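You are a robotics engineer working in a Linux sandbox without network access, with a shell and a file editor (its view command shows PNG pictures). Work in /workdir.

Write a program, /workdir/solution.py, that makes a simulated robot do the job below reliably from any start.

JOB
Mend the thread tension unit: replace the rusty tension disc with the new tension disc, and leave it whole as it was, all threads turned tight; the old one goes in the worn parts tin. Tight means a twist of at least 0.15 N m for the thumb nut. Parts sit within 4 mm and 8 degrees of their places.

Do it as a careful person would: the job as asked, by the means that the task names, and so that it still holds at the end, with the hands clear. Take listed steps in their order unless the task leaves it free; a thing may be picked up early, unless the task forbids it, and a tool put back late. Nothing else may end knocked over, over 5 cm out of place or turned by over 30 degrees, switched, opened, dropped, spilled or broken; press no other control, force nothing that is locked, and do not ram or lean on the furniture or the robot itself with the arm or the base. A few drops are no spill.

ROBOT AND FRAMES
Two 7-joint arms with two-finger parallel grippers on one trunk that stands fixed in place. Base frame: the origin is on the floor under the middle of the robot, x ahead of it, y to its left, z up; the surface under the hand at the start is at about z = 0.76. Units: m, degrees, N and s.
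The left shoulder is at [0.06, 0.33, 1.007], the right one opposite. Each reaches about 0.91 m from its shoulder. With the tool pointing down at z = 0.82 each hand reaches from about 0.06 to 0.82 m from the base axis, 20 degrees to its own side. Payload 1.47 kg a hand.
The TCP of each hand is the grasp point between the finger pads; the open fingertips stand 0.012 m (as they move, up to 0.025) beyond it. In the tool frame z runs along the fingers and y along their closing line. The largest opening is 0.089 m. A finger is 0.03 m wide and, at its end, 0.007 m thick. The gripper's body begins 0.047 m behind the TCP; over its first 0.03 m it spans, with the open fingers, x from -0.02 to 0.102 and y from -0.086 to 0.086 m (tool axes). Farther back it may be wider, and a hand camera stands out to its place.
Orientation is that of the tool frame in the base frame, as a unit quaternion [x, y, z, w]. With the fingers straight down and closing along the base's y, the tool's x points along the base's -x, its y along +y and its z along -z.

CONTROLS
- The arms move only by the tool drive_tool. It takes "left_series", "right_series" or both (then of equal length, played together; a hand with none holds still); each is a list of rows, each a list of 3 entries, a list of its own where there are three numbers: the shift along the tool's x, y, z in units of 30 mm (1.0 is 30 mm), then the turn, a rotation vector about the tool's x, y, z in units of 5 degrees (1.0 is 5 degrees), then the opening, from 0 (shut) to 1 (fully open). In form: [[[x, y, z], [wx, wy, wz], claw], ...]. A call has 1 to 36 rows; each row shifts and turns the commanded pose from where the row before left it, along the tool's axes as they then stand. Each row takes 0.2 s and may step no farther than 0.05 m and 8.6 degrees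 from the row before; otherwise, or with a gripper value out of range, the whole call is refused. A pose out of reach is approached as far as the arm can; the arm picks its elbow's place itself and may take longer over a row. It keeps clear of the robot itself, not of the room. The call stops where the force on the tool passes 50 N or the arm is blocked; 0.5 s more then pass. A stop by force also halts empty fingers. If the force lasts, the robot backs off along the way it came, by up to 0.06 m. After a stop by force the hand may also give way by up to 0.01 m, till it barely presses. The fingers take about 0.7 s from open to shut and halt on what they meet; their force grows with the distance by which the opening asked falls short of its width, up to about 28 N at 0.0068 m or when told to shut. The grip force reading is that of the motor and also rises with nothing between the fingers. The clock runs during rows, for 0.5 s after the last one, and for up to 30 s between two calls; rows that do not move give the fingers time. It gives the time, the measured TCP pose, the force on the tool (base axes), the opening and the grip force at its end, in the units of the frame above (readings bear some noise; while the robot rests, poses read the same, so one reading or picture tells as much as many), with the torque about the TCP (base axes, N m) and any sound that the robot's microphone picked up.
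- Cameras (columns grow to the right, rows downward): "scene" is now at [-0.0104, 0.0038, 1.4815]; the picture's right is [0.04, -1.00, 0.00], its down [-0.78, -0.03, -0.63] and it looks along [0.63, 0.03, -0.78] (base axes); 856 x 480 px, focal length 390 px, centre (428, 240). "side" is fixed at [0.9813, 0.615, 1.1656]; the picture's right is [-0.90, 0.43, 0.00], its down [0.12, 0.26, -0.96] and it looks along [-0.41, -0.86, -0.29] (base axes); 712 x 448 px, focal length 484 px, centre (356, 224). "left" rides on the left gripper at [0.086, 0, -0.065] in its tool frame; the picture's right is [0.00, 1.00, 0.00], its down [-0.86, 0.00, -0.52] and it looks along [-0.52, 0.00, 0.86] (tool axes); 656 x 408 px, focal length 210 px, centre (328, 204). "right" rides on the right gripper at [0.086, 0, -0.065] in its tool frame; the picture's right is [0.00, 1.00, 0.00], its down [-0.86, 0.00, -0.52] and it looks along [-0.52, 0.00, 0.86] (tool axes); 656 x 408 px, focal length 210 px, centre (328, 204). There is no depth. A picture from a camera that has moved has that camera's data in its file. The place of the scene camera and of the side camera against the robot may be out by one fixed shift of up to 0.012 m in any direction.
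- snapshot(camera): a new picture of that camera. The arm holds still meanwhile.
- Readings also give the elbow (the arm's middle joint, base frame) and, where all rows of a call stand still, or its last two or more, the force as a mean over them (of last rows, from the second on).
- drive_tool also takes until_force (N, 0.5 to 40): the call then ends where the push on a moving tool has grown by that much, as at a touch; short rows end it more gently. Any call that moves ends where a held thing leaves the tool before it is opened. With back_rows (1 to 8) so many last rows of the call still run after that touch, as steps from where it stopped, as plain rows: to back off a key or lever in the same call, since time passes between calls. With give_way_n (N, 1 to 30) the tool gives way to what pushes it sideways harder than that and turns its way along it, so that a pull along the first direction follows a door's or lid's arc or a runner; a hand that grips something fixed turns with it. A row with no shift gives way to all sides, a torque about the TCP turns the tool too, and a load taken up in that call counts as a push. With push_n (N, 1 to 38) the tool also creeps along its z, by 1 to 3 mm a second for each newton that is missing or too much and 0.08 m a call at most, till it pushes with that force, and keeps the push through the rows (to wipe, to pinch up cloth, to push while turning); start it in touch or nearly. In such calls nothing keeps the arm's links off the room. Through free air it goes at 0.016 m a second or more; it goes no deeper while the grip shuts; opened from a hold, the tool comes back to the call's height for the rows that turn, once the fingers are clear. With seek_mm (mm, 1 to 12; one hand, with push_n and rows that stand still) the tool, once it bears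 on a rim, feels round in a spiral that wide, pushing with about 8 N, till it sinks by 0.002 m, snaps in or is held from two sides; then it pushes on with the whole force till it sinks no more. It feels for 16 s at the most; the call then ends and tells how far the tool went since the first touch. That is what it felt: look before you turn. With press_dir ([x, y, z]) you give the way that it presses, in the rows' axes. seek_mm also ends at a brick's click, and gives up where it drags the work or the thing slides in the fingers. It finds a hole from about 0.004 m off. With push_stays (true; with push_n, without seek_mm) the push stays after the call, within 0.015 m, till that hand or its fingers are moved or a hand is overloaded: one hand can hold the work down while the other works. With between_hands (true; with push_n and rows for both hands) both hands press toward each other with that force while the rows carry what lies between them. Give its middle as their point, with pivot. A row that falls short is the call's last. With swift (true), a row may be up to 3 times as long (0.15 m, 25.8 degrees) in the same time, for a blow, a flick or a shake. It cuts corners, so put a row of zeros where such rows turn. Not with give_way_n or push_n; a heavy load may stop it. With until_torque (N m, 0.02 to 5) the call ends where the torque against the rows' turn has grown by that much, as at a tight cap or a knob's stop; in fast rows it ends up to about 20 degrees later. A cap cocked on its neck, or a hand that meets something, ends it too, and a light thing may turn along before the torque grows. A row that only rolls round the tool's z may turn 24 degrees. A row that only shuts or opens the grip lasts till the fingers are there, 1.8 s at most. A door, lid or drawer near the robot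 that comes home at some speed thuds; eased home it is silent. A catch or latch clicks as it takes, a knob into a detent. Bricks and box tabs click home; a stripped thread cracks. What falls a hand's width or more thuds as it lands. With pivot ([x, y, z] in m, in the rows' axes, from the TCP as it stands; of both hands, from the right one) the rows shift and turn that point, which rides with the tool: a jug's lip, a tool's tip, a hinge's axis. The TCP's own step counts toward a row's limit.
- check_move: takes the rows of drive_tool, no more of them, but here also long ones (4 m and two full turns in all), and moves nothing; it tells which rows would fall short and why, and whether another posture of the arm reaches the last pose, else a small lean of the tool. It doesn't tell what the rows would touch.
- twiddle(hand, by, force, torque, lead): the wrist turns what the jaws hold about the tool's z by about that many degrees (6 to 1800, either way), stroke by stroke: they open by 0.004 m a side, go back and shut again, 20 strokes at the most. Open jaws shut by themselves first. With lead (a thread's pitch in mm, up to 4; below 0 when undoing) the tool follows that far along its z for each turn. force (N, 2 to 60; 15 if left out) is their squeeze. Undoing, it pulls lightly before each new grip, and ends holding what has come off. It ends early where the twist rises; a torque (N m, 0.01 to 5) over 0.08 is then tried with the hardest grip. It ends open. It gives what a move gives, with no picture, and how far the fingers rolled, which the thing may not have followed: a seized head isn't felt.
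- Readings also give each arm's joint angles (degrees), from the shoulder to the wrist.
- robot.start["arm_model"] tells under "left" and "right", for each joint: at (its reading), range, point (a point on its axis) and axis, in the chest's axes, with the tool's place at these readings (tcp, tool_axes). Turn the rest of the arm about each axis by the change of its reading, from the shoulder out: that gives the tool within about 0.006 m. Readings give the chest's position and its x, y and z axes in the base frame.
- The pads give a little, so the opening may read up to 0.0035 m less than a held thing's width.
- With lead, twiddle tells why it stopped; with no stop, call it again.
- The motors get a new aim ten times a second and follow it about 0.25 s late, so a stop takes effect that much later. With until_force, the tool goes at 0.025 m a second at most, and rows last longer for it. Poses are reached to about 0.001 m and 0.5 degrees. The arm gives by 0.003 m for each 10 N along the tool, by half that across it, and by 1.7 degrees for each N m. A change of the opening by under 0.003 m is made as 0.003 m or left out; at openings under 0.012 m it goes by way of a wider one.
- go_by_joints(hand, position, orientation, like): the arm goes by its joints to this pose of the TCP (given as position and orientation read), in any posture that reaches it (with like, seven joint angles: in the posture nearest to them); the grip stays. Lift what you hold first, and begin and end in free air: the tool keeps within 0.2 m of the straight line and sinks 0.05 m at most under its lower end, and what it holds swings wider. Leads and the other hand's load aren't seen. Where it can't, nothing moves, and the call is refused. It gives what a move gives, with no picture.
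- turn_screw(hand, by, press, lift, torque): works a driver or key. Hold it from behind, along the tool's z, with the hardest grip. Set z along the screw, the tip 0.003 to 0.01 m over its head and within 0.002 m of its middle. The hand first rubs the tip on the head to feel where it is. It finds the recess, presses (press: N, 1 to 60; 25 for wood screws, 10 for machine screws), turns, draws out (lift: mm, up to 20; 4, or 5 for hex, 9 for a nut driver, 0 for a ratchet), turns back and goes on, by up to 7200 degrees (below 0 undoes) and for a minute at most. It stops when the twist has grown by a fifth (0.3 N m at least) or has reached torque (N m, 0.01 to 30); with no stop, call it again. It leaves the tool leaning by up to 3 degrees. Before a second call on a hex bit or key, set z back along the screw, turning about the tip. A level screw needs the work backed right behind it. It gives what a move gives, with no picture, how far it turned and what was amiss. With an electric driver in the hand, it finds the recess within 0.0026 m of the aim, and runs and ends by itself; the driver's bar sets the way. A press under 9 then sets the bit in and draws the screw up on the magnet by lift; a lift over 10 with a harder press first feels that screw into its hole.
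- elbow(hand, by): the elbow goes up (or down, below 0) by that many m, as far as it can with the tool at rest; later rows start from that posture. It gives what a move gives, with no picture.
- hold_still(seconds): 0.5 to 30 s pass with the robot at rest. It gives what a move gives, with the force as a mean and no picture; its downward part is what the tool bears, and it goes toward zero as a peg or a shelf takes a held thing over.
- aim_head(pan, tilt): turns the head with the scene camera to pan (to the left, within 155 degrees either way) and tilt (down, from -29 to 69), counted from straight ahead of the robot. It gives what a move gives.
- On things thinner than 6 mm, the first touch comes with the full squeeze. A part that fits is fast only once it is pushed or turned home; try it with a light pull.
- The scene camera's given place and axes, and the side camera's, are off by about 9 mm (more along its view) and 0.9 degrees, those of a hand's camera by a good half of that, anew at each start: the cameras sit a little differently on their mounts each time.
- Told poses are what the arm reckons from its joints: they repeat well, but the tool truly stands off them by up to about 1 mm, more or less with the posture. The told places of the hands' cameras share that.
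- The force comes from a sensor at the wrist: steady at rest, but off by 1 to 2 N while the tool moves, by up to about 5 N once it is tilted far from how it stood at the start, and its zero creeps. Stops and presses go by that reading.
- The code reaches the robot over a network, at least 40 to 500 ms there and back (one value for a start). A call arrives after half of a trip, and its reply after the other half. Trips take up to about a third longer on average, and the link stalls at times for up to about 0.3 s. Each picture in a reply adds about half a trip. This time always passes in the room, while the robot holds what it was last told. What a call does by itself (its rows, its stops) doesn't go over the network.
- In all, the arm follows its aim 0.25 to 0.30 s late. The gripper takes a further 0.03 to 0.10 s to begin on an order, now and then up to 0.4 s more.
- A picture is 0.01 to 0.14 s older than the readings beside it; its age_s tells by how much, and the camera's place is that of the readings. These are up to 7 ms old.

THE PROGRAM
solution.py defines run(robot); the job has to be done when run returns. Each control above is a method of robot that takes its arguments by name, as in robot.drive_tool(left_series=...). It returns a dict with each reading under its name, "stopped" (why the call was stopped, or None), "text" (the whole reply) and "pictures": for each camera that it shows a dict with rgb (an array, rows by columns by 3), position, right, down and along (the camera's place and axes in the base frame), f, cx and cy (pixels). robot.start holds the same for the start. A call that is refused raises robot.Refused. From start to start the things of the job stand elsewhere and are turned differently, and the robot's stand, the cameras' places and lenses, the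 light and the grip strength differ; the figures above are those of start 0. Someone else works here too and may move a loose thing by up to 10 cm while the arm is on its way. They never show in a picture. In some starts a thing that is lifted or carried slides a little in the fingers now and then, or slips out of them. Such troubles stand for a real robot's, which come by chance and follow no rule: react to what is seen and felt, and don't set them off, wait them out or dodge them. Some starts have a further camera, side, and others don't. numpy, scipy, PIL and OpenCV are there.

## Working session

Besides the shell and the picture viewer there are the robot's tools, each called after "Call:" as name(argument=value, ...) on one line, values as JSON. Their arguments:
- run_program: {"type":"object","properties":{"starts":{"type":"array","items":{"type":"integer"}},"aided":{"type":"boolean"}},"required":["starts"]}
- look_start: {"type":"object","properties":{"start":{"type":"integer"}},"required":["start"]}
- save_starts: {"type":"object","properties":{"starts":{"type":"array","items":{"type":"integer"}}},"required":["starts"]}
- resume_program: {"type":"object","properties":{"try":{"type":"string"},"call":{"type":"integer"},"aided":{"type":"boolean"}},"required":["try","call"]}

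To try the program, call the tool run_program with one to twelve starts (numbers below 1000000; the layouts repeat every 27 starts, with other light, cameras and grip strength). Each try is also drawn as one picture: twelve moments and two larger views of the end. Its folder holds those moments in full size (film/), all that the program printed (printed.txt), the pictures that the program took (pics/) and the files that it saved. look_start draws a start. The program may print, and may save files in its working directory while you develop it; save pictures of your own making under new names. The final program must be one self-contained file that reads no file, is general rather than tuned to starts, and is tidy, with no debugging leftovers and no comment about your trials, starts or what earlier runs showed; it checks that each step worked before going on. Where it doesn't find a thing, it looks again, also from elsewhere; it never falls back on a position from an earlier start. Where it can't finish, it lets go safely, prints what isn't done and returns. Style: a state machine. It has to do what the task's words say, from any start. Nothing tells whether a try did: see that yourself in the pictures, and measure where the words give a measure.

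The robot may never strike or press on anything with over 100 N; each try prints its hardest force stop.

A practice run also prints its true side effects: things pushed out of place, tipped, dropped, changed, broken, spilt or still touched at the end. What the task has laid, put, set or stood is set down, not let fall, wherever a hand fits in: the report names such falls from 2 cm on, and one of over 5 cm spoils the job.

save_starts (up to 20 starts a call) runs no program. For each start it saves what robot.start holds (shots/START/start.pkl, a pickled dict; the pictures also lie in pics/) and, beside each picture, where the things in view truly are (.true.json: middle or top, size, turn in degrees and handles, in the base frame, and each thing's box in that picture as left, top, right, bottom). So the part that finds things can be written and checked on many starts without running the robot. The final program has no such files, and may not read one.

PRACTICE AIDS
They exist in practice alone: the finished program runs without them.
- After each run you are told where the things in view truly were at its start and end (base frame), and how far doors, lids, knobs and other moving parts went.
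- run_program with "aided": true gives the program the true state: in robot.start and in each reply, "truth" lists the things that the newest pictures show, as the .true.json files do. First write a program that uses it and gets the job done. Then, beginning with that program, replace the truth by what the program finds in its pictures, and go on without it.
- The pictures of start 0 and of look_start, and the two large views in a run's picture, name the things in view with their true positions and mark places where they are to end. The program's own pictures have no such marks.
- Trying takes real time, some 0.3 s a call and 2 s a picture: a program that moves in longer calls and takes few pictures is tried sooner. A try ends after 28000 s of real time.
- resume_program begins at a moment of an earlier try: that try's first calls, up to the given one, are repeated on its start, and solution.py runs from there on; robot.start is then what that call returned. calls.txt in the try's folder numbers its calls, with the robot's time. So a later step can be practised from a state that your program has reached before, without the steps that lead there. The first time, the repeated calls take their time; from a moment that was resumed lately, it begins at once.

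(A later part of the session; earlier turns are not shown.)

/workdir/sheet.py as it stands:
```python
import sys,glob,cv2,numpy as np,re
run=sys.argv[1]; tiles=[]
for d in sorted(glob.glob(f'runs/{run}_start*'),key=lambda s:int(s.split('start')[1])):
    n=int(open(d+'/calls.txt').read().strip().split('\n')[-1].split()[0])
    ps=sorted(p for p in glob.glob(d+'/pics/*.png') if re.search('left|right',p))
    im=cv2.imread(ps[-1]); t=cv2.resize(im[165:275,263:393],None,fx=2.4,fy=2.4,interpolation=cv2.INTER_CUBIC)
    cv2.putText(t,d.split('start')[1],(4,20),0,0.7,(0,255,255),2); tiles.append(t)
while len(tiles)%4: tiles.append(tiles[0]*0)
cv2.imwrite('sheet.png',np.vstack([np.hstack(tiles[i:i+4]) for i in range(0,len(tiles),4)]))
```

```bash
cd /workdir && diff solution.py solution_v4.py && echo same && python3 sheet.py 036 && ls; wc -l solution.py
```

```text
same
__pycache__
build.sh
cal.py
cal0.pkl
cal0.py
cal1.pkl
cal1.py
calset.py
cand.py
colstat.py
crop.py
drops.py
ds.py
e1.py
e2.py
e3.py
e4.py
e5.py
e6.py
ed.py
ends.pkl
ev.py
ev_all.txt
hues.py
lg.sh
lib0.py
mounts.pkl
pics
pulls.py
runs
shed.py
sheet.png
sheet.py
shots
slides.py
solution.py
solution_v1.py
solution_v2.py
solution_v3.py
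solution_v4.py
src
src_v1
src_v2
src_v3
src_v4
start0
summ.py
t1.py
t_blk.py
t_box.py
t_box2.py
t_box3.py
t_cal.py
t_cal2.py
t_cases.py
t_chk.py
t_dim.py
t_ends.py
t_ends2.py
t_err.py
t_find.py
t_flip.py
t_held.py
t_joint.py
t_loc.py
t_loc2.py
t_ly.py
t_m110.py
t_map.py
t_nut.py
t_nut2.py
t_plan.py
t_pose.py
t_scene.py
t_scene2.py
t_scene3.py
t_sel.py
t_shed.py
t_tin.py
t_tin2.py
t_tin3.py
t_up.py
trip.py
vz.py
1515 solution.py
```

View /workdir/sheet.png

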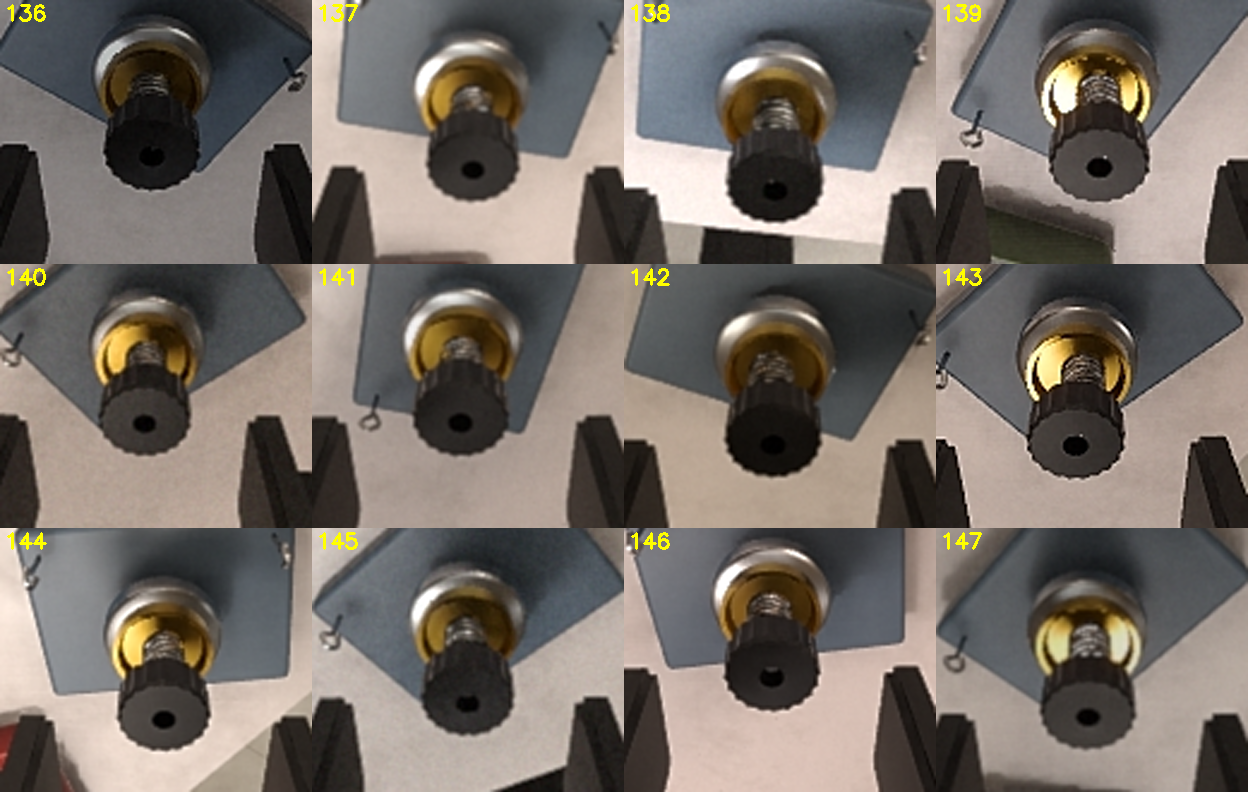

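```bash
cd /workdir && ls runs | tail -15; ls runs/036* | head -40; d=$(ls -d runs/036*/*143* runs/036*143* 2>/dev/null | head -1); echo $d; cat $d/printed.txt; tail -40 $d/calls.txt | cut -c1-220
```

```text
035_start125
035_start126
035_start128
036_start136
036_start137
036_start138
036_start139
036_start140
036_start141
036_start142
036_start143
036_start144
036_start145
036_start146
036_start147
runs/036_start136:
calls.txt
film
film.png
pics
printed.txt
solution.py

runs/036_start137:
calls.txt
film
film.png
pics
printed.txt
solution.py

runs/036_start138:
calls.txt
film
film.png
pics
printed.txt
solution.py

runs/036_start139:
calls.txt
film
film.png
pics
printed.txt
solution.py

runs/036_start140:
calls.txt
film
film.png
pics
printed.txt
solution.py

runs/036_start143
The tension unit is mended.
163 291.1 s drive_tool
164 291.9 s drive_tool
165 292.9 s drive_tool
166 293.6 s drive_tool
167 296.9 s drive_tool
168 297.0 s snapshot
169 298.9 s drive_tool
170 300.3 s drive_tool
171 301.3 s drive_tool
172 304.7 s drive_tool
173 308.6 s drive_tool
174 309.6 s drive_tool
175 313.1 s drive_tool
176 317.1 s drive_tool
177 318.1 s drive_tool
178 322.2 s drive_tool
179 326.2 s drive_tool
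180 327.2 s drive_tool
181 331.0 s drive_tool
182 335.3 s drive_tool
183 336.5 s drive_tool
184 342.8 s drive_tool
185 348.0 s drive_tool
186 349.0 s drive_tool
187 354.8 s drive_tool
188 357.2 s drive_tool
189 358.2 s drive_tool
190 373.2 s twiddle
191 386.2 s twiddle
192 387.3 s drive_tool
193 388.2 s drive_tool
194 389.0 s drive_tool
195 389.1 s snapshot
196 390.5 s drive_tool
197 391.3 s drive_tool
198 393.1 s drive_tool
199 394.1 s drive_tool
200 395.0 s drive_tool
201 395.8 s drive_tool
202 397.5 s drive_tool
```

```bash
cd /workdir && cat src/head.py src/arm.py
```

```text
"""Mends the thread tension unit: swaps the rusty disc for the new one and screws the unit tight.

The head camera gives a rough map of the table. The working hand's camera, calibrated on the unit
itself, measures each thing just before it is handled. Every step is checked by sight or by touch.
"""
from contextlib import suppress
from dataclasses import dataclass
from enum import Enum, auto
from itertools import product

import cv2
import numpy as np
from scipy import ndimage
from scipy.optimize import least_squares
from scipy.spatial.transform import Rotation

UP = np.array([0.0, 0.0, 1.0])


@dataclass(frozen=True)
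class Part:
    """A round part. rim is the span of its widest section above its underside, seat the height of
    its underside in the unit, clearance that of the fingertips above its underside in a grip,
    squeeze the opening asked of the fingers to hold it, and hub its diameter below the rim. ends
    gives a round edge that shows when it is upright, and one that shows when it is upside down, by
    radius and height; a radius below 0 stands for the edge's far side."""
    name: str
    colour: str
    diameter: float
    height: float
    rim: tuple
    seat: float
    clearance: float
    squeeze: float = 0.0
    hub: float = 0.0
    ends: tuple = ()


@dataclass(frozen=True)
class Box:
    """A rectangular thing; rim is the span of its side walls above the table, floor the height at
    which something rests on or in it."""
    name: str
    colour: str
    length: float
    width: float
    rim: tuple
    floor: float

    @property
    def hollow(self):
        return self.floor < self.rim[0]


@dataclass
class Grip:
    """A pose of the hand: the place of the TCP, its yaw and its pitch."""
    point: np.ndarray
    yaw: float
    pitch: float

    def likeness(self, other):
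        """From 0 to 1: how nearly the fingers take the same place in both grips."""
        apart = [*(self.point - other.point) / 0.008, np.sin(np.radians(self.yaw - other.yaw)) / 0.4,
                 (self.pitch - other.pitch) / 15]
        return np.exp(-np.sum(np.square(apart)))


OLD = Part('rusty disc', 'rust', 0.0393, 0.008, (0.001, 0.0085), 0.031, 0.0015)
NEW = Part('new disc', 'steel', 0.0393, 0.008, (0.001, 0.0085), 0.031, 0.002, ends=((0.003, 0.01), (-0.018, 0.0037)))
CUP = Part('pressure disc', 'brass', 0.0305, 0.008, (0.003, 0.0097), 0.039, 0.0025,
           ends=((-0.0135, 0.0037), (0.003, 0.01)))
SPRING = Part('spring', 'coil', 0.0133, 0.021, (0.001, 0.022), 0.042, 0.008, squeeze=0.009)
NUT = Part('thumb nut', 'black', 0.0245, 0.015, (0.0057, 0.0153), 0.063, 0.0025, hub=0.017,
           ends=((0.0113, 0.015), (0.0075, 0.015)))
BLOCK = Box('tension block', 'blue', 0.095, 0.071, (0.004, 0.0196), 0.02)
TIN = Box('worn parts tin', 'red', 0.094, 0.073, (0.007, 0.0215), 0.004)
MENDED = [NEW, CUP, SPRING, NUT]

TABLE = 0.76
STUD_TOP = 0.072
EYELET = (0.04, 0.025, 0.042)
THREAD_PITCH = 0.001
THREAD_LENGTH = 0.006
TWIST = 0.3
CARRY = 0.113
BERTH = 0.13
PROBE_OPENING = 0.011
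STROKE = 320
EASY_WRIST = -110
LEANS = (0, 8, -8, 16, -16, 24, -24, 32, -32)
LOWEST_PITCH = -70
SWIVEL_ANGLE = 60
FINGER_GAP = 0.014
MOST_STEPS = 120

OPEN = 0.0887
TRIAL_MOUNTS = [np.array([0, 0, depth, 0, 0, 0]) for depth in (-0.024, -0.012, 0.0, 0.012, 0.024)]
COMPLIANCE = np.array([0.00015, 0.00015, 0.0003])

# Hue as the log ratios red/green and green/blue against the table: their middles and spreads.
HUES = {'blue': (-0.14, -0.11, 0.06, 0.06), 'red': (0.8, 0.07, 0.8, 0.12),
        'rust': (0.49, 0.38, 0.13, 0.13), 'brass': (0.19, 0.88, 0.17, 0.48),
        'steel': (0.01, 0.04, 0.08, 0.1), 'coil': (0.01, 0.03, 0.1, 0.12),
        'black': (0.01, 0.02, 0.1, 0.12), 'table': (0.0, 0.0, 0.08, 0.08)}


# ---------------------------------------------------------------- arm

def tool_rotation(yaw, pitch=0.0):
    """Fingers down; at yaw 0 the camera is on the robot's side; pitch leans them away from it."""
    return (Rotation.from_euler('z', yaw, degrees=True) * Rotation.from_quat([0, 1, 0, 0])
            * Rotation.from_euler('y', -pitch, degrees=True))


def tip_length(width):
    """How far the fingertips stand beyond the TCP at this opening."""
    return np.sqrt(0.055 ** 2 - ((width - 0.018) / 2) ** 2) - 0.0297


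def hand_outline(opening):
    """Points, in the tool frame, on the fingers and on the body: the camera's housing and the wrist."""
    sections = ((0.015, 0, 0.024), (0.015, 0.007, 0.024), (0.015, 0.015, 0.004), (0.015, 0.03, -0.02),
                (0.02, 0.042, -0.047))
    fingers = [[x, side * (opening / 2 + y), z] for half, y, z in sections
               for side in (1, -1) for x in (-half, 0, half)]
    housing = [[x, y, -0.047] for x in (0.05, 0.075, 0.102) for y in (-0.025, 0, 0.025)]
    wrist = [[-0.055, y, z] for y in (-0.04, 0, 0.04) for z in (-0.09, -0.13, -0.17, -0.21)]
    return np.array(fingers), np.array(housing + wrist)


def wrap(angle):
    return (angle + 180.0) % 360.0 - 180.0


class Arm:
    """Moves one hand to absolute poses by keeping track of its commanded pose."""

    def __init__(self, robot, side):
        self.robot, self.side = robot, side
        self.sign = 1 if side == 'left' else -1
        start = robot.start
        self.shoulder = np.add(start['chest position'], start['arm_model'][side]['point'][0])
        self.reply = start
        self.opening = OPEN
        self.pos, self.rot = self.measured()
        self.yaw = 0.0
        picture = start['pictures'][side]
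        self.seen_tcp = told_axes(picture) @ (self.pos - picture['position'])

    def reading(self, name):
        return self.reply[f'{self.side}_{name}']

    def measured(self):
        return np.array(self.reading('position')), Rotation.from_quat(self.reading('orientation'))

    @property
    def width(self):
        return self.reading('gripper_width')

    @property
    def force(self):
        return np.array(self.reading('ft_force'))

    @property
    def wrist(self):
        return self.reading('joint angles')[6]

    @property
    def pitch(self):
        return -np.degrees(np.arcsin(self.rot.apply([1, 0, 0])[2]))

    def tcp_in(self, picture):
        """Where the TCP was as this hand's camera took the picture."""
        return picture['position'] + self.seen_tcp @ told_axes(picture)

    def fingertips(self):
        """The two inner corners of each fingertip."""
        pos, rot = self.measured()
        return np.array([[pos + rot.apply([x, side * self.width / 2, tip_length(self.width)])
                          for x in (-0.009, 0.009)] for side in (1, -1)])

    def bearing(self, point):
        return np.degrees(np.arctan2(point[1] - self.shoulder[1], point[0] - self.shoulder[0]))

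    def wrist_at(self, point, yaw):
        """The last joint's angle to be expected at this place and yaw."""
        return self.wrist + self.sign * (yaw - self.yaw - self.bearing(point) + self.bearing(self.pos))

    def yaw_for(self, point, wrist):
        """The yaw at which the last joint stands at this angle."""
        return self.yaw + self.sign * (wrist - self.wrist_at(point, self.yaw))

    def reach_margin(self, point, axis=-UP):
        """How far inside its reach the arm is with the TCP at this point and the fingers along axis."""
        span = np.asarray(point) - 0.247 * axis - self.shoulder
        along = span @ axis
        stretch = np.hypot(along, np.linalg.norm(span - along * axis) - 0.076)
        return min(0.649 - stretch, stretch - 0.2)

    def row(self, shift=(0, 0, 0), turn=(0, 0, 0)):
        return [[float(s) / 0.03 for s in shift], [float(t) / 5 for t in turn],
                float(np.clip(self.opening / OPEN, 0, 1))]

    def roll_rows(self, angle, step=23.9):
        """Rows that turn the hand about its own axis, anticlockwise as seen from behind it."""
        count = int(np.ceil(abs(angle) / step))
        return [self.row(turn=(0, 0, -angle / max(count, 1)))] * count

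    def drive(self, rows, **options):
        """Plays rows; returns why they were stopped, or None."""
        for first in range(0, len(rows), 36):
            batch = rows[first:first + 36]
            self._take(self.robot.drive_tool(**{self.side + '_series': batch}, **options), batch, options)
            if self.reply['stopped']:
                return self.reply['stopped']
        return None

    def twist(self, angle, torque):
        """Turns what is between the fingers clockwise with the hardest grip; tells whether the
        torque was reached, and how far the fingers rolled."""
        reply = self.robot.twiddle(hand=self.side, by=angle, force=60, torque=torque, lead=1000 * THREAD_PITCH)
        self._take(reply, [], {})
        self.pos, self.rot = self.measured()
        self.opening = self.width
        return 'torque asked' in (reply['stopped'] or ''), abs(reply['fingers rolled'])

    def raise_elbow(self):
        """Goes high over the table and takes the posture that leaves the shoulder most room to turn."""
        self.move(np.append(self.pos[:2], self.shoulder[2] + 0.07), pitch=0)
        ready = self.shoulder + [0.49, 0, 0.07]
        self.move(ready, self.yaw_for(ready, np.clip(self.wrist, -120, 120)), 0)
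        with suppress(self.robot.Refused):
            self._take(self.robot.go_by_joints(hand=self.side, position=ready.tolist(),
                                               orientation=self.rot.as_quat().tolist(),
                                               like=[0, 13, 0, 100, 0, 70, self.wrist]), [], {})

    def _take(self, reply, rows, options):
        wrist, bearing = self.wrist, self.bearing(self.pos)
        self.reply = reply
        self._follow(rows, options)
        rough = self.yaw + self.sign * (self.wrist - wrist) + self.bearing(self.pos) - bearing
        closing = self.rot.apply([0, 1, 0])
        self.yaw = rough + wrap(np.degrees(np.arctan2(-closing[0], closing[1])) - rough)

    def _follow(self, rows, options):
        origin = self.pos
        for shift, turn, _ in rows:
            self.pos = self.pos + self.rot.apply(np.multiply(shift, 0.03))
            self.rot = self.rot * Rotation.from_rotvec(np.multiply(turn, 5.0), degrees=True)
        pos, rot = self.measured()
        stopped = self.reply['stopped'] or ''
        line = self.pos - origin
        if "row's line" in stopped and np.linalg.norm(line) > 1e-4:
            self.pos = origin + line * ((pos - origin) @ line) / (line @ line)
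        elif 'measured one' in stopped or 'push_n' in options:
            self.pos = pos - COMPLIANCE * self.force * (not stopped)
        free = np.linalg.norm(self.force) < 1.5
        if np.linalg.norm(pos - self.pos) > (0.002 if free else 0.008):
            self.pos = pos
        elif free:
            self.pos = self.pos + 0.15 * (pos - self.pos)
        error = (self.rot.inv() * rot).as_rotvec()
        gain = 1.0 if np.linalg.norm(error) > np.radians(1.5) or 'measured one' in stopped else 0.15 * free
        self.rot = self.rot * Rotation.from_rotvec(gain * error)

    def move(self, target, yaw=None, pitch=None, step=0.04, **options):
        """Goes straight to a pose; a long turn is partly made on the spot first."""
        target = np.asarray(target, float)
        yaw = self.yaw if yaw is None else yaw
        pitch = self.pitch if pitch is None else pitch
        count = int(max(1, np.ceil(np.linalg.norm(target - self.pos) / step),
                        np.ceil(abs(pitch - self.pitch) / 5)))
        rows, rot, yaw0, pitch0 = [], self.rot, self.yaw, self.pitch
        spare = abs(yaw - yaw0) - (7.5 if abs(pitch - pitch0) < 2 else 6.0) * count
        if spare > 0 and abs(pitch0) < 2:
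            spare *= np.sign(yaw - yaw0)
            rows = self.roll_rows(spare)
            rot, yaw0 = rot * Rotation.from_euler('z', -spare, degrees=True), yaw0 + spare
        elif spare > 0:
            count = int(np.ceil(abs(yaw - yaw0) / 6))
        for share in np.arange(1, count + 1) / count:
            goal = tool_rotation(yaw0 + share * (yaw - yaw0), pitch0 + share * (pitch - pitch0))
            rows.append(self.row(rot.inv().apply((target - self.pos) / count),
                                 (rot.inv() * goal).as_rotvec(degrees=True)))
            rot = goal
        return self.drive(rows, **options)

    def lift(self, height, step=0.02, **options):
        """Goes straight up or down to this height of the TCP."""
        count = int(max(1, np.ceil(abs(height - self.pos[2]) / step)))
        shift = self.rot.inv().apply([0, 0, (height - self.pos[2]) / count])
        return self.drive([self.row(shift)] * count, **options)

    def feel_to(self, target, force=2.5):
        """Creeps toward the target till something bears the hand; gives the way that is left."""
        left = np.linalg.norm(target - self.pos)
        while left > 0.0015:
            count = int(np.ceil(left / 0.004))
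            step = self.row(self.rot.inv().apply((target - self.pos) / count))
            stopped = self.drive([step] * count, until_force=force)
            before, left = left, np.linalg.norm(target - self.pos)
            if not stopped or 'force' not in stopped or before - left < 0.0015 or left < 0.0095:
                break
        return left

    def feel_down(self, height, force=2.5):
        return self.feel_to(np.append(self.pos[:2], height), force)

    def set_opening(self, opening):
        self.opening = opening
        self.drive([self.row()])

    def rest(self, seconds):
        self.reply = self.robot.hold_still(seconds=seconds)
```

```bash
cd /workdir && sed -n 1,420p src/job.py
```

```text
# ---------------------------------------------------------------- job

class State(Enum):
    SURVEY = auto()
    MEASURE = auto()
    CHOOSE = auto()
    UNSCREW = auto()
    TAKE_OFF = auto()
    PUT_ASIDE = auto()
    DISCARD = auto()
    PICK = auto()
    PROBE = auto()
    SEARCH = auto()
    GRASP = auto()
    SWIVEL = auto()
    FIT = auto()
    SCREW_DOWN = auto()
    TIGHTEN = auto()
    INSPECT = auto()
    RECOVER = auto()
    DONE = auto()


class Setback(Exception):
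    """A step has failed, but the job can go on."""


class GiveUp(Exception):
    """The job can't be finished."""


class Job:
    """The state machine: each state is the method of its name and returns the next state."""

    def __init__(self, robot):
        self.robot = robot
        self.arms = [Arm(robot, side) for side in ('left', 'right')]
        self.arm = self.map = self.overview = self.nut_top = None
        self.mount = np.zeros(6)
        self.level = TABLE
        self.boxes = {}
        self.places = {}
        self.stack = [OLD, CUP, SPRING, NUT]
        self.held = self.wanted = None
        self.top_rise = 0.0
        self.axis = UP
        self.grip, self.failed_grips = None, []
        self.tilt = self.grip_pitch = 0.0
        self.fit_tries = 0
        self.discarded = self.tight = False

    def work(self):
        state = State.SURVEY
        for _ in range(MOST_STEPS):
            try:
                state = getattr(self, state.name.lower())()
            except (Setback, self.robot.Refused) as setback:
                print(f'{state.name}: {setback}')
                state = State.RECOVER
            if state is State.DONE:
                return
        raise GiveUp('too many steps have failed')

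    @property
    def due(self):
        """The part, off the stud, that has to go to its place next."""
        if self.discarded:
            return [*MENDED, None][len(self.stack)]
        return None if self.stack else OLD

    # ------------------------------------------------------------ states

    def survey(self):
        """Finds the things roughly, and chooses the arm that reaches them best."""
        self.park(self.arms)
        for view in self.head_views():
            block, score = find_box(view, BLOCK, np.array([0.6, 0.0, self.level]), 0.4)
            if score > 0.6:
                break
        else:
            raise GiveUp('the tension unit is nowhere to be seen')
        self.overview = (view, block)
        self.boxes = {BLOCK: block}
        tin, score = find_box(view, TIN, block[:3], 0.45)
        if score > 0.4:
            self.boxes[TIN] = tin
        discs = part_candidates(view, NEW, block[:3] + NEW.height / 2 * UP, 0.35)
        discs.sort(key=lambda disc: 0.4 * spacing(disc[1], block) - disc[0])
        self.places = {NEW: centre for score, centre in discs[:1] if score > 0.5}

        def strain(arm):
            margins = [arm.reach_margin(self.above(point))
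                       for point in [*self.boxes.values(), *self.places.values()]]
            lacking = np.maximum(0.02 - np.array(margins), 0)
            return 9 * lacking[0] + lacking.sum() - 0.01 * margins[0]

        self.arm = min(self.arms, key=strain)
        return State.MEASURE

    def measure(self):
        """Calibrates the hand camera on the unit, feels the unit's height and maps the table."""
        arm, (overview, rough) = self.arm, self.overview
        back = unit((arm.shoulder - self.stud) * [1, 1, 0])
        arm.opening = 0.05
        arm.raise_elbow()
        self.go(self.above(self.stud + 0.06 * back, 0.22), arm.yaw_for(self.stud, EASY_WRIST), 0)
        views = [self.look()]
        seen, score = max((find_box(views[0].remount(mount), BLOCK, self.stud, 0.14) for mount in TRIAL_MOUNTS),
                          key=lambda each: each[1])
        if score < 0.35:
            raise Setback('the tension unit is not where it was seen')
        for wrist in (EASY_WRIST, -25, 60, 145):
            self.go(self.above(seen, 0.13), arm.yaw_for(seen, wrist), 0)
            views.append(self.look())
        trials = [calibrate(views, *rough_calibration(views, seen[:3], mount)) for mount in TRIAL_MOUNTS]
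        self.boxes[BLOCK], mount, agreement = max(trials, key=lambda each: each[2])
        log('   calibration', self.boxes[BLOCK], mount, agreement)
        if agreement < 0.6:
            raise Setback('the views of the tension unit do not agree')
        self.nut_top = self.feel_top()
        rise = self.nut_top - NUT.seat - NUT.height - self.level
        if abs(rise) > 0.02:
            raise Setback('the tension unit is not as tall as it looks')
        self.level = self.boxes[BLOCK][2] = self.level + rise
        self.mount = mount + [*told_axes(views[0].picture) @ UP * rise, 0, 0, 0]
        shift = self.stud - rough[:3]
        overview.eye = overview.eye + shift
        self.map = TableMap(overview, self.stud)
        self.places = {part: centre + shift for part, centre in self.places.items()}
        if TIN in self.boxes:
            self.boxes[TIN][:3] += shift
        return State.CHOOSE

    def choose(self):
        """Decides on the next step from what is on the stud and in the hand."""
        self.wanted = None
        self.lift_clear()
        if abs(self.arm.reading('joint angles')[0]) > 165:
            self.arm.raise_elbow()
            self.check_grip()
        if self.held:
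            if self.held is self.due is OLD and not self.tilt:
                return State.DISCARD
            if self.held is NEW and self.tilt == 180 and abs(self.grip_pitch) < 2:
                return State.SWIVEL
            return State.FIT if self.held is self.due and self.fit_tries else State.PUT_ASIDE
        if self.due:
            self.wanted = self.due
            return State.PICK
        if not self.discarded:
            return State.UNSCREW if self.stack[-1] is NUT else State.TAKE_OFF
        return State.INSPECT if self.tight else State.SCREW_DOWN

    def unscrew(self):
        self.tight = False
        self.reach_nut(-STROKE / 2)
        for _ in range(14):
            self.regrip_nut(-STROKE / 2)
            self.arm.drive(self.arm.roll_rows(STROKE))
            self.top_rise = min(self.top_rise + THREAD_PITCH * STROKE / 360, THREAD_LENGTH)
            if self.top_rise > 0.7 * THREAD_LENGTH and self.comes_away():
                self.take(self.stack.pop())
                self.lift_clear()
                return State.CHOOSE
        raise Setback('the thumb nut does not come off')

    def take_off(self):
        """Lifts the topmost part off the stud."""
        arm, part = self.arm, self.stack[-1]
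        arm.opening = part.diameter + 0.012
        self.hover_over_stud(EASY_WRIST)
        self.descend(self.above(self.stud, self.grip_height(part, part.seat + self.top_rise)))
        arm.set_opening(part.squeeze)
        self.take(self.stack.pop())
        if part is CUP and self.stack == [OLD]:
            self.shed_old_disc()
        self.lift_clear()
        return State.CHOOSE

    def put_aside(self):
        """Stands the held part on a bare spot of the table; one that was lying is tipped upright."""
        part = self.held
        pitch = max(self.grip_pitch - max(self.tilt - 12, 0), LOWEST_PITCH)
        for _ in range(6):
            spot = self.free_spot()
            grip = self.best_grip(part, spot + part.clearance * UP, [pitch])
            self.hover(Grip(grip.point, grip.yaw, 0) if self.tilt else grip)
            view = self.look()
            pixels = view.project(level_grid(spot, 0.03, 0.002).reshape(-1, 3))
            if view.share(view.sample(view.colour('table'), pixels), pixels) > 0.9:
                break
            self.map.block_off(spot, 0.02)
        else:
            raise Setback('there is no bare spot on the table')
        if self.tilt:
            self.go(self.arm.pos, pitch=pitch)
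        if self.set_down(grip.point) > 0.006 and not self.tilt:
            self.map.block_off(spot, 0.02)
            raise Setback(f'something is under the {part.name}')
        self.places[part] = spot + part.height / 2 * UP
        self.held = None
        self.let_go(part)
        self.wanted = part
        return State.SEARCH if self.tilt else State.CHOOSE

    def discard(self):
        """Sets the rusty disc down in the tin."""
        arm = self.arm
        for _ in range(4):
            tin = self.boxes.pop(TIN) if TIN in self.boxes else self.search_box(TIN, self.stud)
            tips = self.above(tin, TIN.floor + OLD.clearance)
            grip = self.best_grip(OLD, tips, yaws=np.degrees(tin[3]) + np.r_[70:111:10, 250:291:10])
            self.hover(grip)
            seen = self.see_box(self.look(), TIN, tin)
            self.boxes[TIN] = self.search_box(TIN, tin) if seen is None else seen
            if seen is not None and spacing(seen, tin) < 0.02 and abs(np.sin(seen[3] - tin[3])) < 0.3:
                break
        else:
            raise Setback('the tin does not stay in its place')
        if self.set_down(grip.point + (seen - tin)[:3] * [1, 1, 0]) > 0.012:
            raise Setback('the rusty disc does not get down into the tin')
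        self.held, self.wanted = None, OLD
        self.let_go(OLD, 0.007)
        self.discarded = self.sees_old_disc_in_tin(self.look())
        self.places[OLD] = seen[:3]
        return State.CHOOSE if self.discarded else State.SEARCH

    def pick(self):
        """Goes over the wanted part and makes sure that it stands where it is known to be."""
        part = self.wanted
        if part not in self.places:
            return State.SEARCH
        place = self.places[part]
        self.arm.opening = part.diameter + FINGER_GAP
        self.grip = self.best_grip(part, place + (part.clearance - part.height / 2) * UP, sidesteps=(0, 0.006, -0.006))
        self.hover(self.grip)
        view = self.look()
        found = [fit_part(view, part, centre) for _, centre in part_candidates(view, part, place, 0.02)[:2]]
        centre, score = max(found, key=lambda each: each[1], default=(place, 0))
        log('   pick', part.name, centre, score, end_evidence(view, part, centre, UP))
        if score < (0.55 if spacing(centre, place) < 0.002 else 0.68) or end_evidence(view, part, centre, UP) < -0.1:
            return State.SEARCH
        self.grip.point += centre - place
        self.places[part], self.axis = centre, UP
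        return State.GRASP

    def probe(self):
        """Feels whether the wanted part is on the stud, and how far above its seat."""
        part = self.wanted
        self.hover_over_stud(self.arm.wrist)
        rise = self.feel_top() - self.level - part.seat - part.height
        log('   rise', part.name, rise)
        if rise < -0.2 * part.height:
            return State.SEARCH
        self.stack.append(part)
        self.wanted, self.top_rise = None, rise if rise > 0.002 else 0.0
        perched = rise > (0.8 * THREAD_LENGTH if part is NUT else 0.002)
        return State.TAKE_OFF if perched else State.CHOOSE

    def search(self):
        """Looks for the wanted part from several places, and makes out how it stands or lies."""
        part = self.wanted
        self.arm.opening = OPEN
        ruled_out = []
        for station in self.stations(self.places.pop(part, self.stud)):
            views = self.views_from(station, 0.19)
            if part is OLD and any(self.sees_old_disc_in_tin(view) for view in views):
                self.discarded = True
                return State.CHOOSE
            score, centre, axis = self.examine(views, station, ruled_out)
            if score > 0.47:
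                self.places[part], self.axis = centre, axis
                self.grip = self.plan_grasp()
                can_stay = axis[2] == 1 and spacing(centre, self.stud) > 0.08 and part is not self.due
                return State.CHOOSE if can_stay else State.GRASP
        if part is not OLD:
            raise GiveUp(f'the {part.name} is nowhere to be seen')
        print('Not done: the rusty disc is lost, and was not seen in the tin.')
        self.discarded = True
        return State.CHOOSE

    def grasp(self):
        """Takes the wanted part in the grip planned for it."""
        arm, part, grip = self.arm, self.wanted, self.grip
        arm.opening = part.diameter + FINGER_GAP
        if spacing(arm.pos, self.hover_point(grip)) > 0.025 or abs(arm.yaw - grip.yaw) > 5:
            self.hover(grip)
        self.failed_grips.append(grip)
        self.go(grip.point + 0.035 * UP, grip.yaw, grip.pitch)
        self.descend(grip.point)
        arm.set_opening(part.squeeze)
        self.take(part, np.degrees(np.arccos(self.axis[2])))
        self.failed_grips.clear()
        self.lift_clear()
        return State.CHOOSE

    def swivel(self):
        """Turns the new disc, held upside down, in the fingers by pressing one side of it on the stud."""
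        arm, lever = self.arm, 0.015
        self.hover_over_stud(EASY_WRIST)
        touch, outward = self.above(self.stud, self.grip_height(NEW, STUD_TOP - 0.002)), arm.rot.apply([-1, 0, 0])
        self.go(touch + lever * outward + 0.006 * UP)
        self.tilt -= SWIVEL_ANGLE
        for angle in np.radians(np.linspace(0, SWIVEL_ANGLE, 4)):
            arm.feel_to(touch + lever * (np.cos(angle) * outward - np.sin(angle) * UP), 15)
            self.check_grip()
        return State.CHOOSE

    def fit(self):
        """Lowers the held part over the stud onto its seat; gives the nut its first turn."""
        arm, part = self.arm, self.held
        seated = self.grip_height(part, part.seat + THREAD_LENGTH * (part is NUT))
        self.fit_tries -= 1
        view = self.hover_over_stud(150 * arm.sign if part is NUT else EASY_WRIST)
        offset = self.held_offset(view)
        self.go(self.above(self.stud - offset, self.grip_height(part, STUD_TOP + 0.007)))
        if not self.thread_on(self.level + seated):
            raise Setback(f'the {part.name} does not go over the stud')
        if part is NUT:
            arm.drive(arm.roll_rows(-290), push_n=4, pivot=arm.rot.inv().apply(offset).tolist())
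            self.check_grip()
            if self.comes_away():
                raise Setback('the thumb nut has not caught its thread')
            self.top_rise = self.rise_in_grip(NUT)
        self.stack.append(part)
        self.held = None
        self.let_go(part)
        return State.CHOOSE

    def screw_down(self):
        self.reach_nut(STROKE / 2)
        for _ in range(14):
            self.regrip_nut(STROKE / 2)
            step = 23.9 if self.top_rise > 0.002 else 12
            if 'torque' in (self.arm.drive(self.arm.roll_rows(-STROKE, step), until_torque=0.1) or ''):
                return State.TIGHTEN
            self.top_rise = max(self.top_rise - THREAD_PITCH * STROKE / 360, 0)
        raise Setback('the thumb nut does not come to its seat')

    def tighten(self):
        self.regrip_nut(0)
        for _ in range(6):
            reached, rolled = self.arm.twist(45, TWIST)
            if reached and rolled < 10:
                self.top_rise, self.tight = 0.0, True
                self.let_go(NUT)
                return State.CHOOSE
        raise Setback('the thumb nut does not get tight')

    def inspect(self):
        """Checks that the unit is as tall as it was, and clears away."""
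        self.hover_over_stud(self.arm.wrist)
        self.top_rise = self.feel_top() - self.nut_top
        if self.top_rise > 0.002:
            self.tight = False
            raise Setback('the thumb nut stands too high')
        self.withdraw()
        return State.DONE

    def recover(self):
        """Gets the hand clear, and goes after a part that may have left its place."""
        arm = self.arm
        if self.map is None:
            self.withdraw()
            return State.SURVEY
        arm.rest(0.5)
        if self.holds() and self.rise():
            return State.CHOOSE
        off_stud = spacing(arm.pos, self.stud)
        stuck = self.holds() and off_stud < 0.015
        part, self.held = self.held or self.wanted, None
        if stuck:
            self.stack.append(part)
            self.top_rise = self.rise_in_grip(part)
        elif not part and off_stud < 0.015 and self.stack:
            part = self.stack.pop()
        self.let_go(part)
        if stuck or not part:
            return State.CHOOSE
        self.wanted, self.places[part] = part, arm.pos
        return State.PROBE if off_stud < 0.08 else State.SEARCH

    # ------------------------------------------------------------ places

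    @property
    def stud(self):
        """The point of the table under the stud."""
        return self.boxes[BLOCK][:3]

    def above(self, point, height=CARRY):
        return np.array([point[0], point[1], self.level + height])

    @staticmethod
    def grip_height(part, underside=0.0):
        """The TCP's height over the table in an upright grip, with the part's underside this high."""
        return underside + part.clearance + tip_length(part.diameter)

    def rise_in_grip(self, part):
        """How far above its seat the hand holds the part."""
        return self.arm.measured()[0][2] - self.level - self.grip_height(part, part.seat)

    def plan_grasp(self):
        """The best grip on the wanted part; a lying one is held with its top to the camera's side."""
        part = self.wanted
        centre = self.places[part]
        if self.axis[2] == 1 or self.axis[2] == -1 and part is NEW:
            return self.best_grip(part, centre + (part.clearance - part.height / 2) * UP, sidesteps=(0, 0.006, -0.006))
        tips = np.append(centre[:2], max(centre[2] - 0.005, self.floor_under(centre)[2] + 0.002))
        if self.axis[2] == -1:
            return self.best_grip(part, tips, [30, 24, 16, 8])
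        heading = np.degrees(np.arctan2(-self.axis[1], -self.axis[0]))
        either_way = not part.ends and self.axis[2] < 0.2
        return self.best_grip(part, tips, [8, 0, 16, -8, -16, -24], [heading, heading + 180][:1 + either_way],
                              (0.007, 0.011, 0.002, -0.003, -0.008))

    def best_grip(self, part, tips, pitches=LEANS, yaws=range(0, 360, 10), sidesteps=(0,)):
        """The grip that brings the fingertips to tips, or a sidestep along the pads from there, in
        easy reach and clearest of other things; the first pitch and sidestep are preferred. Leaning
```

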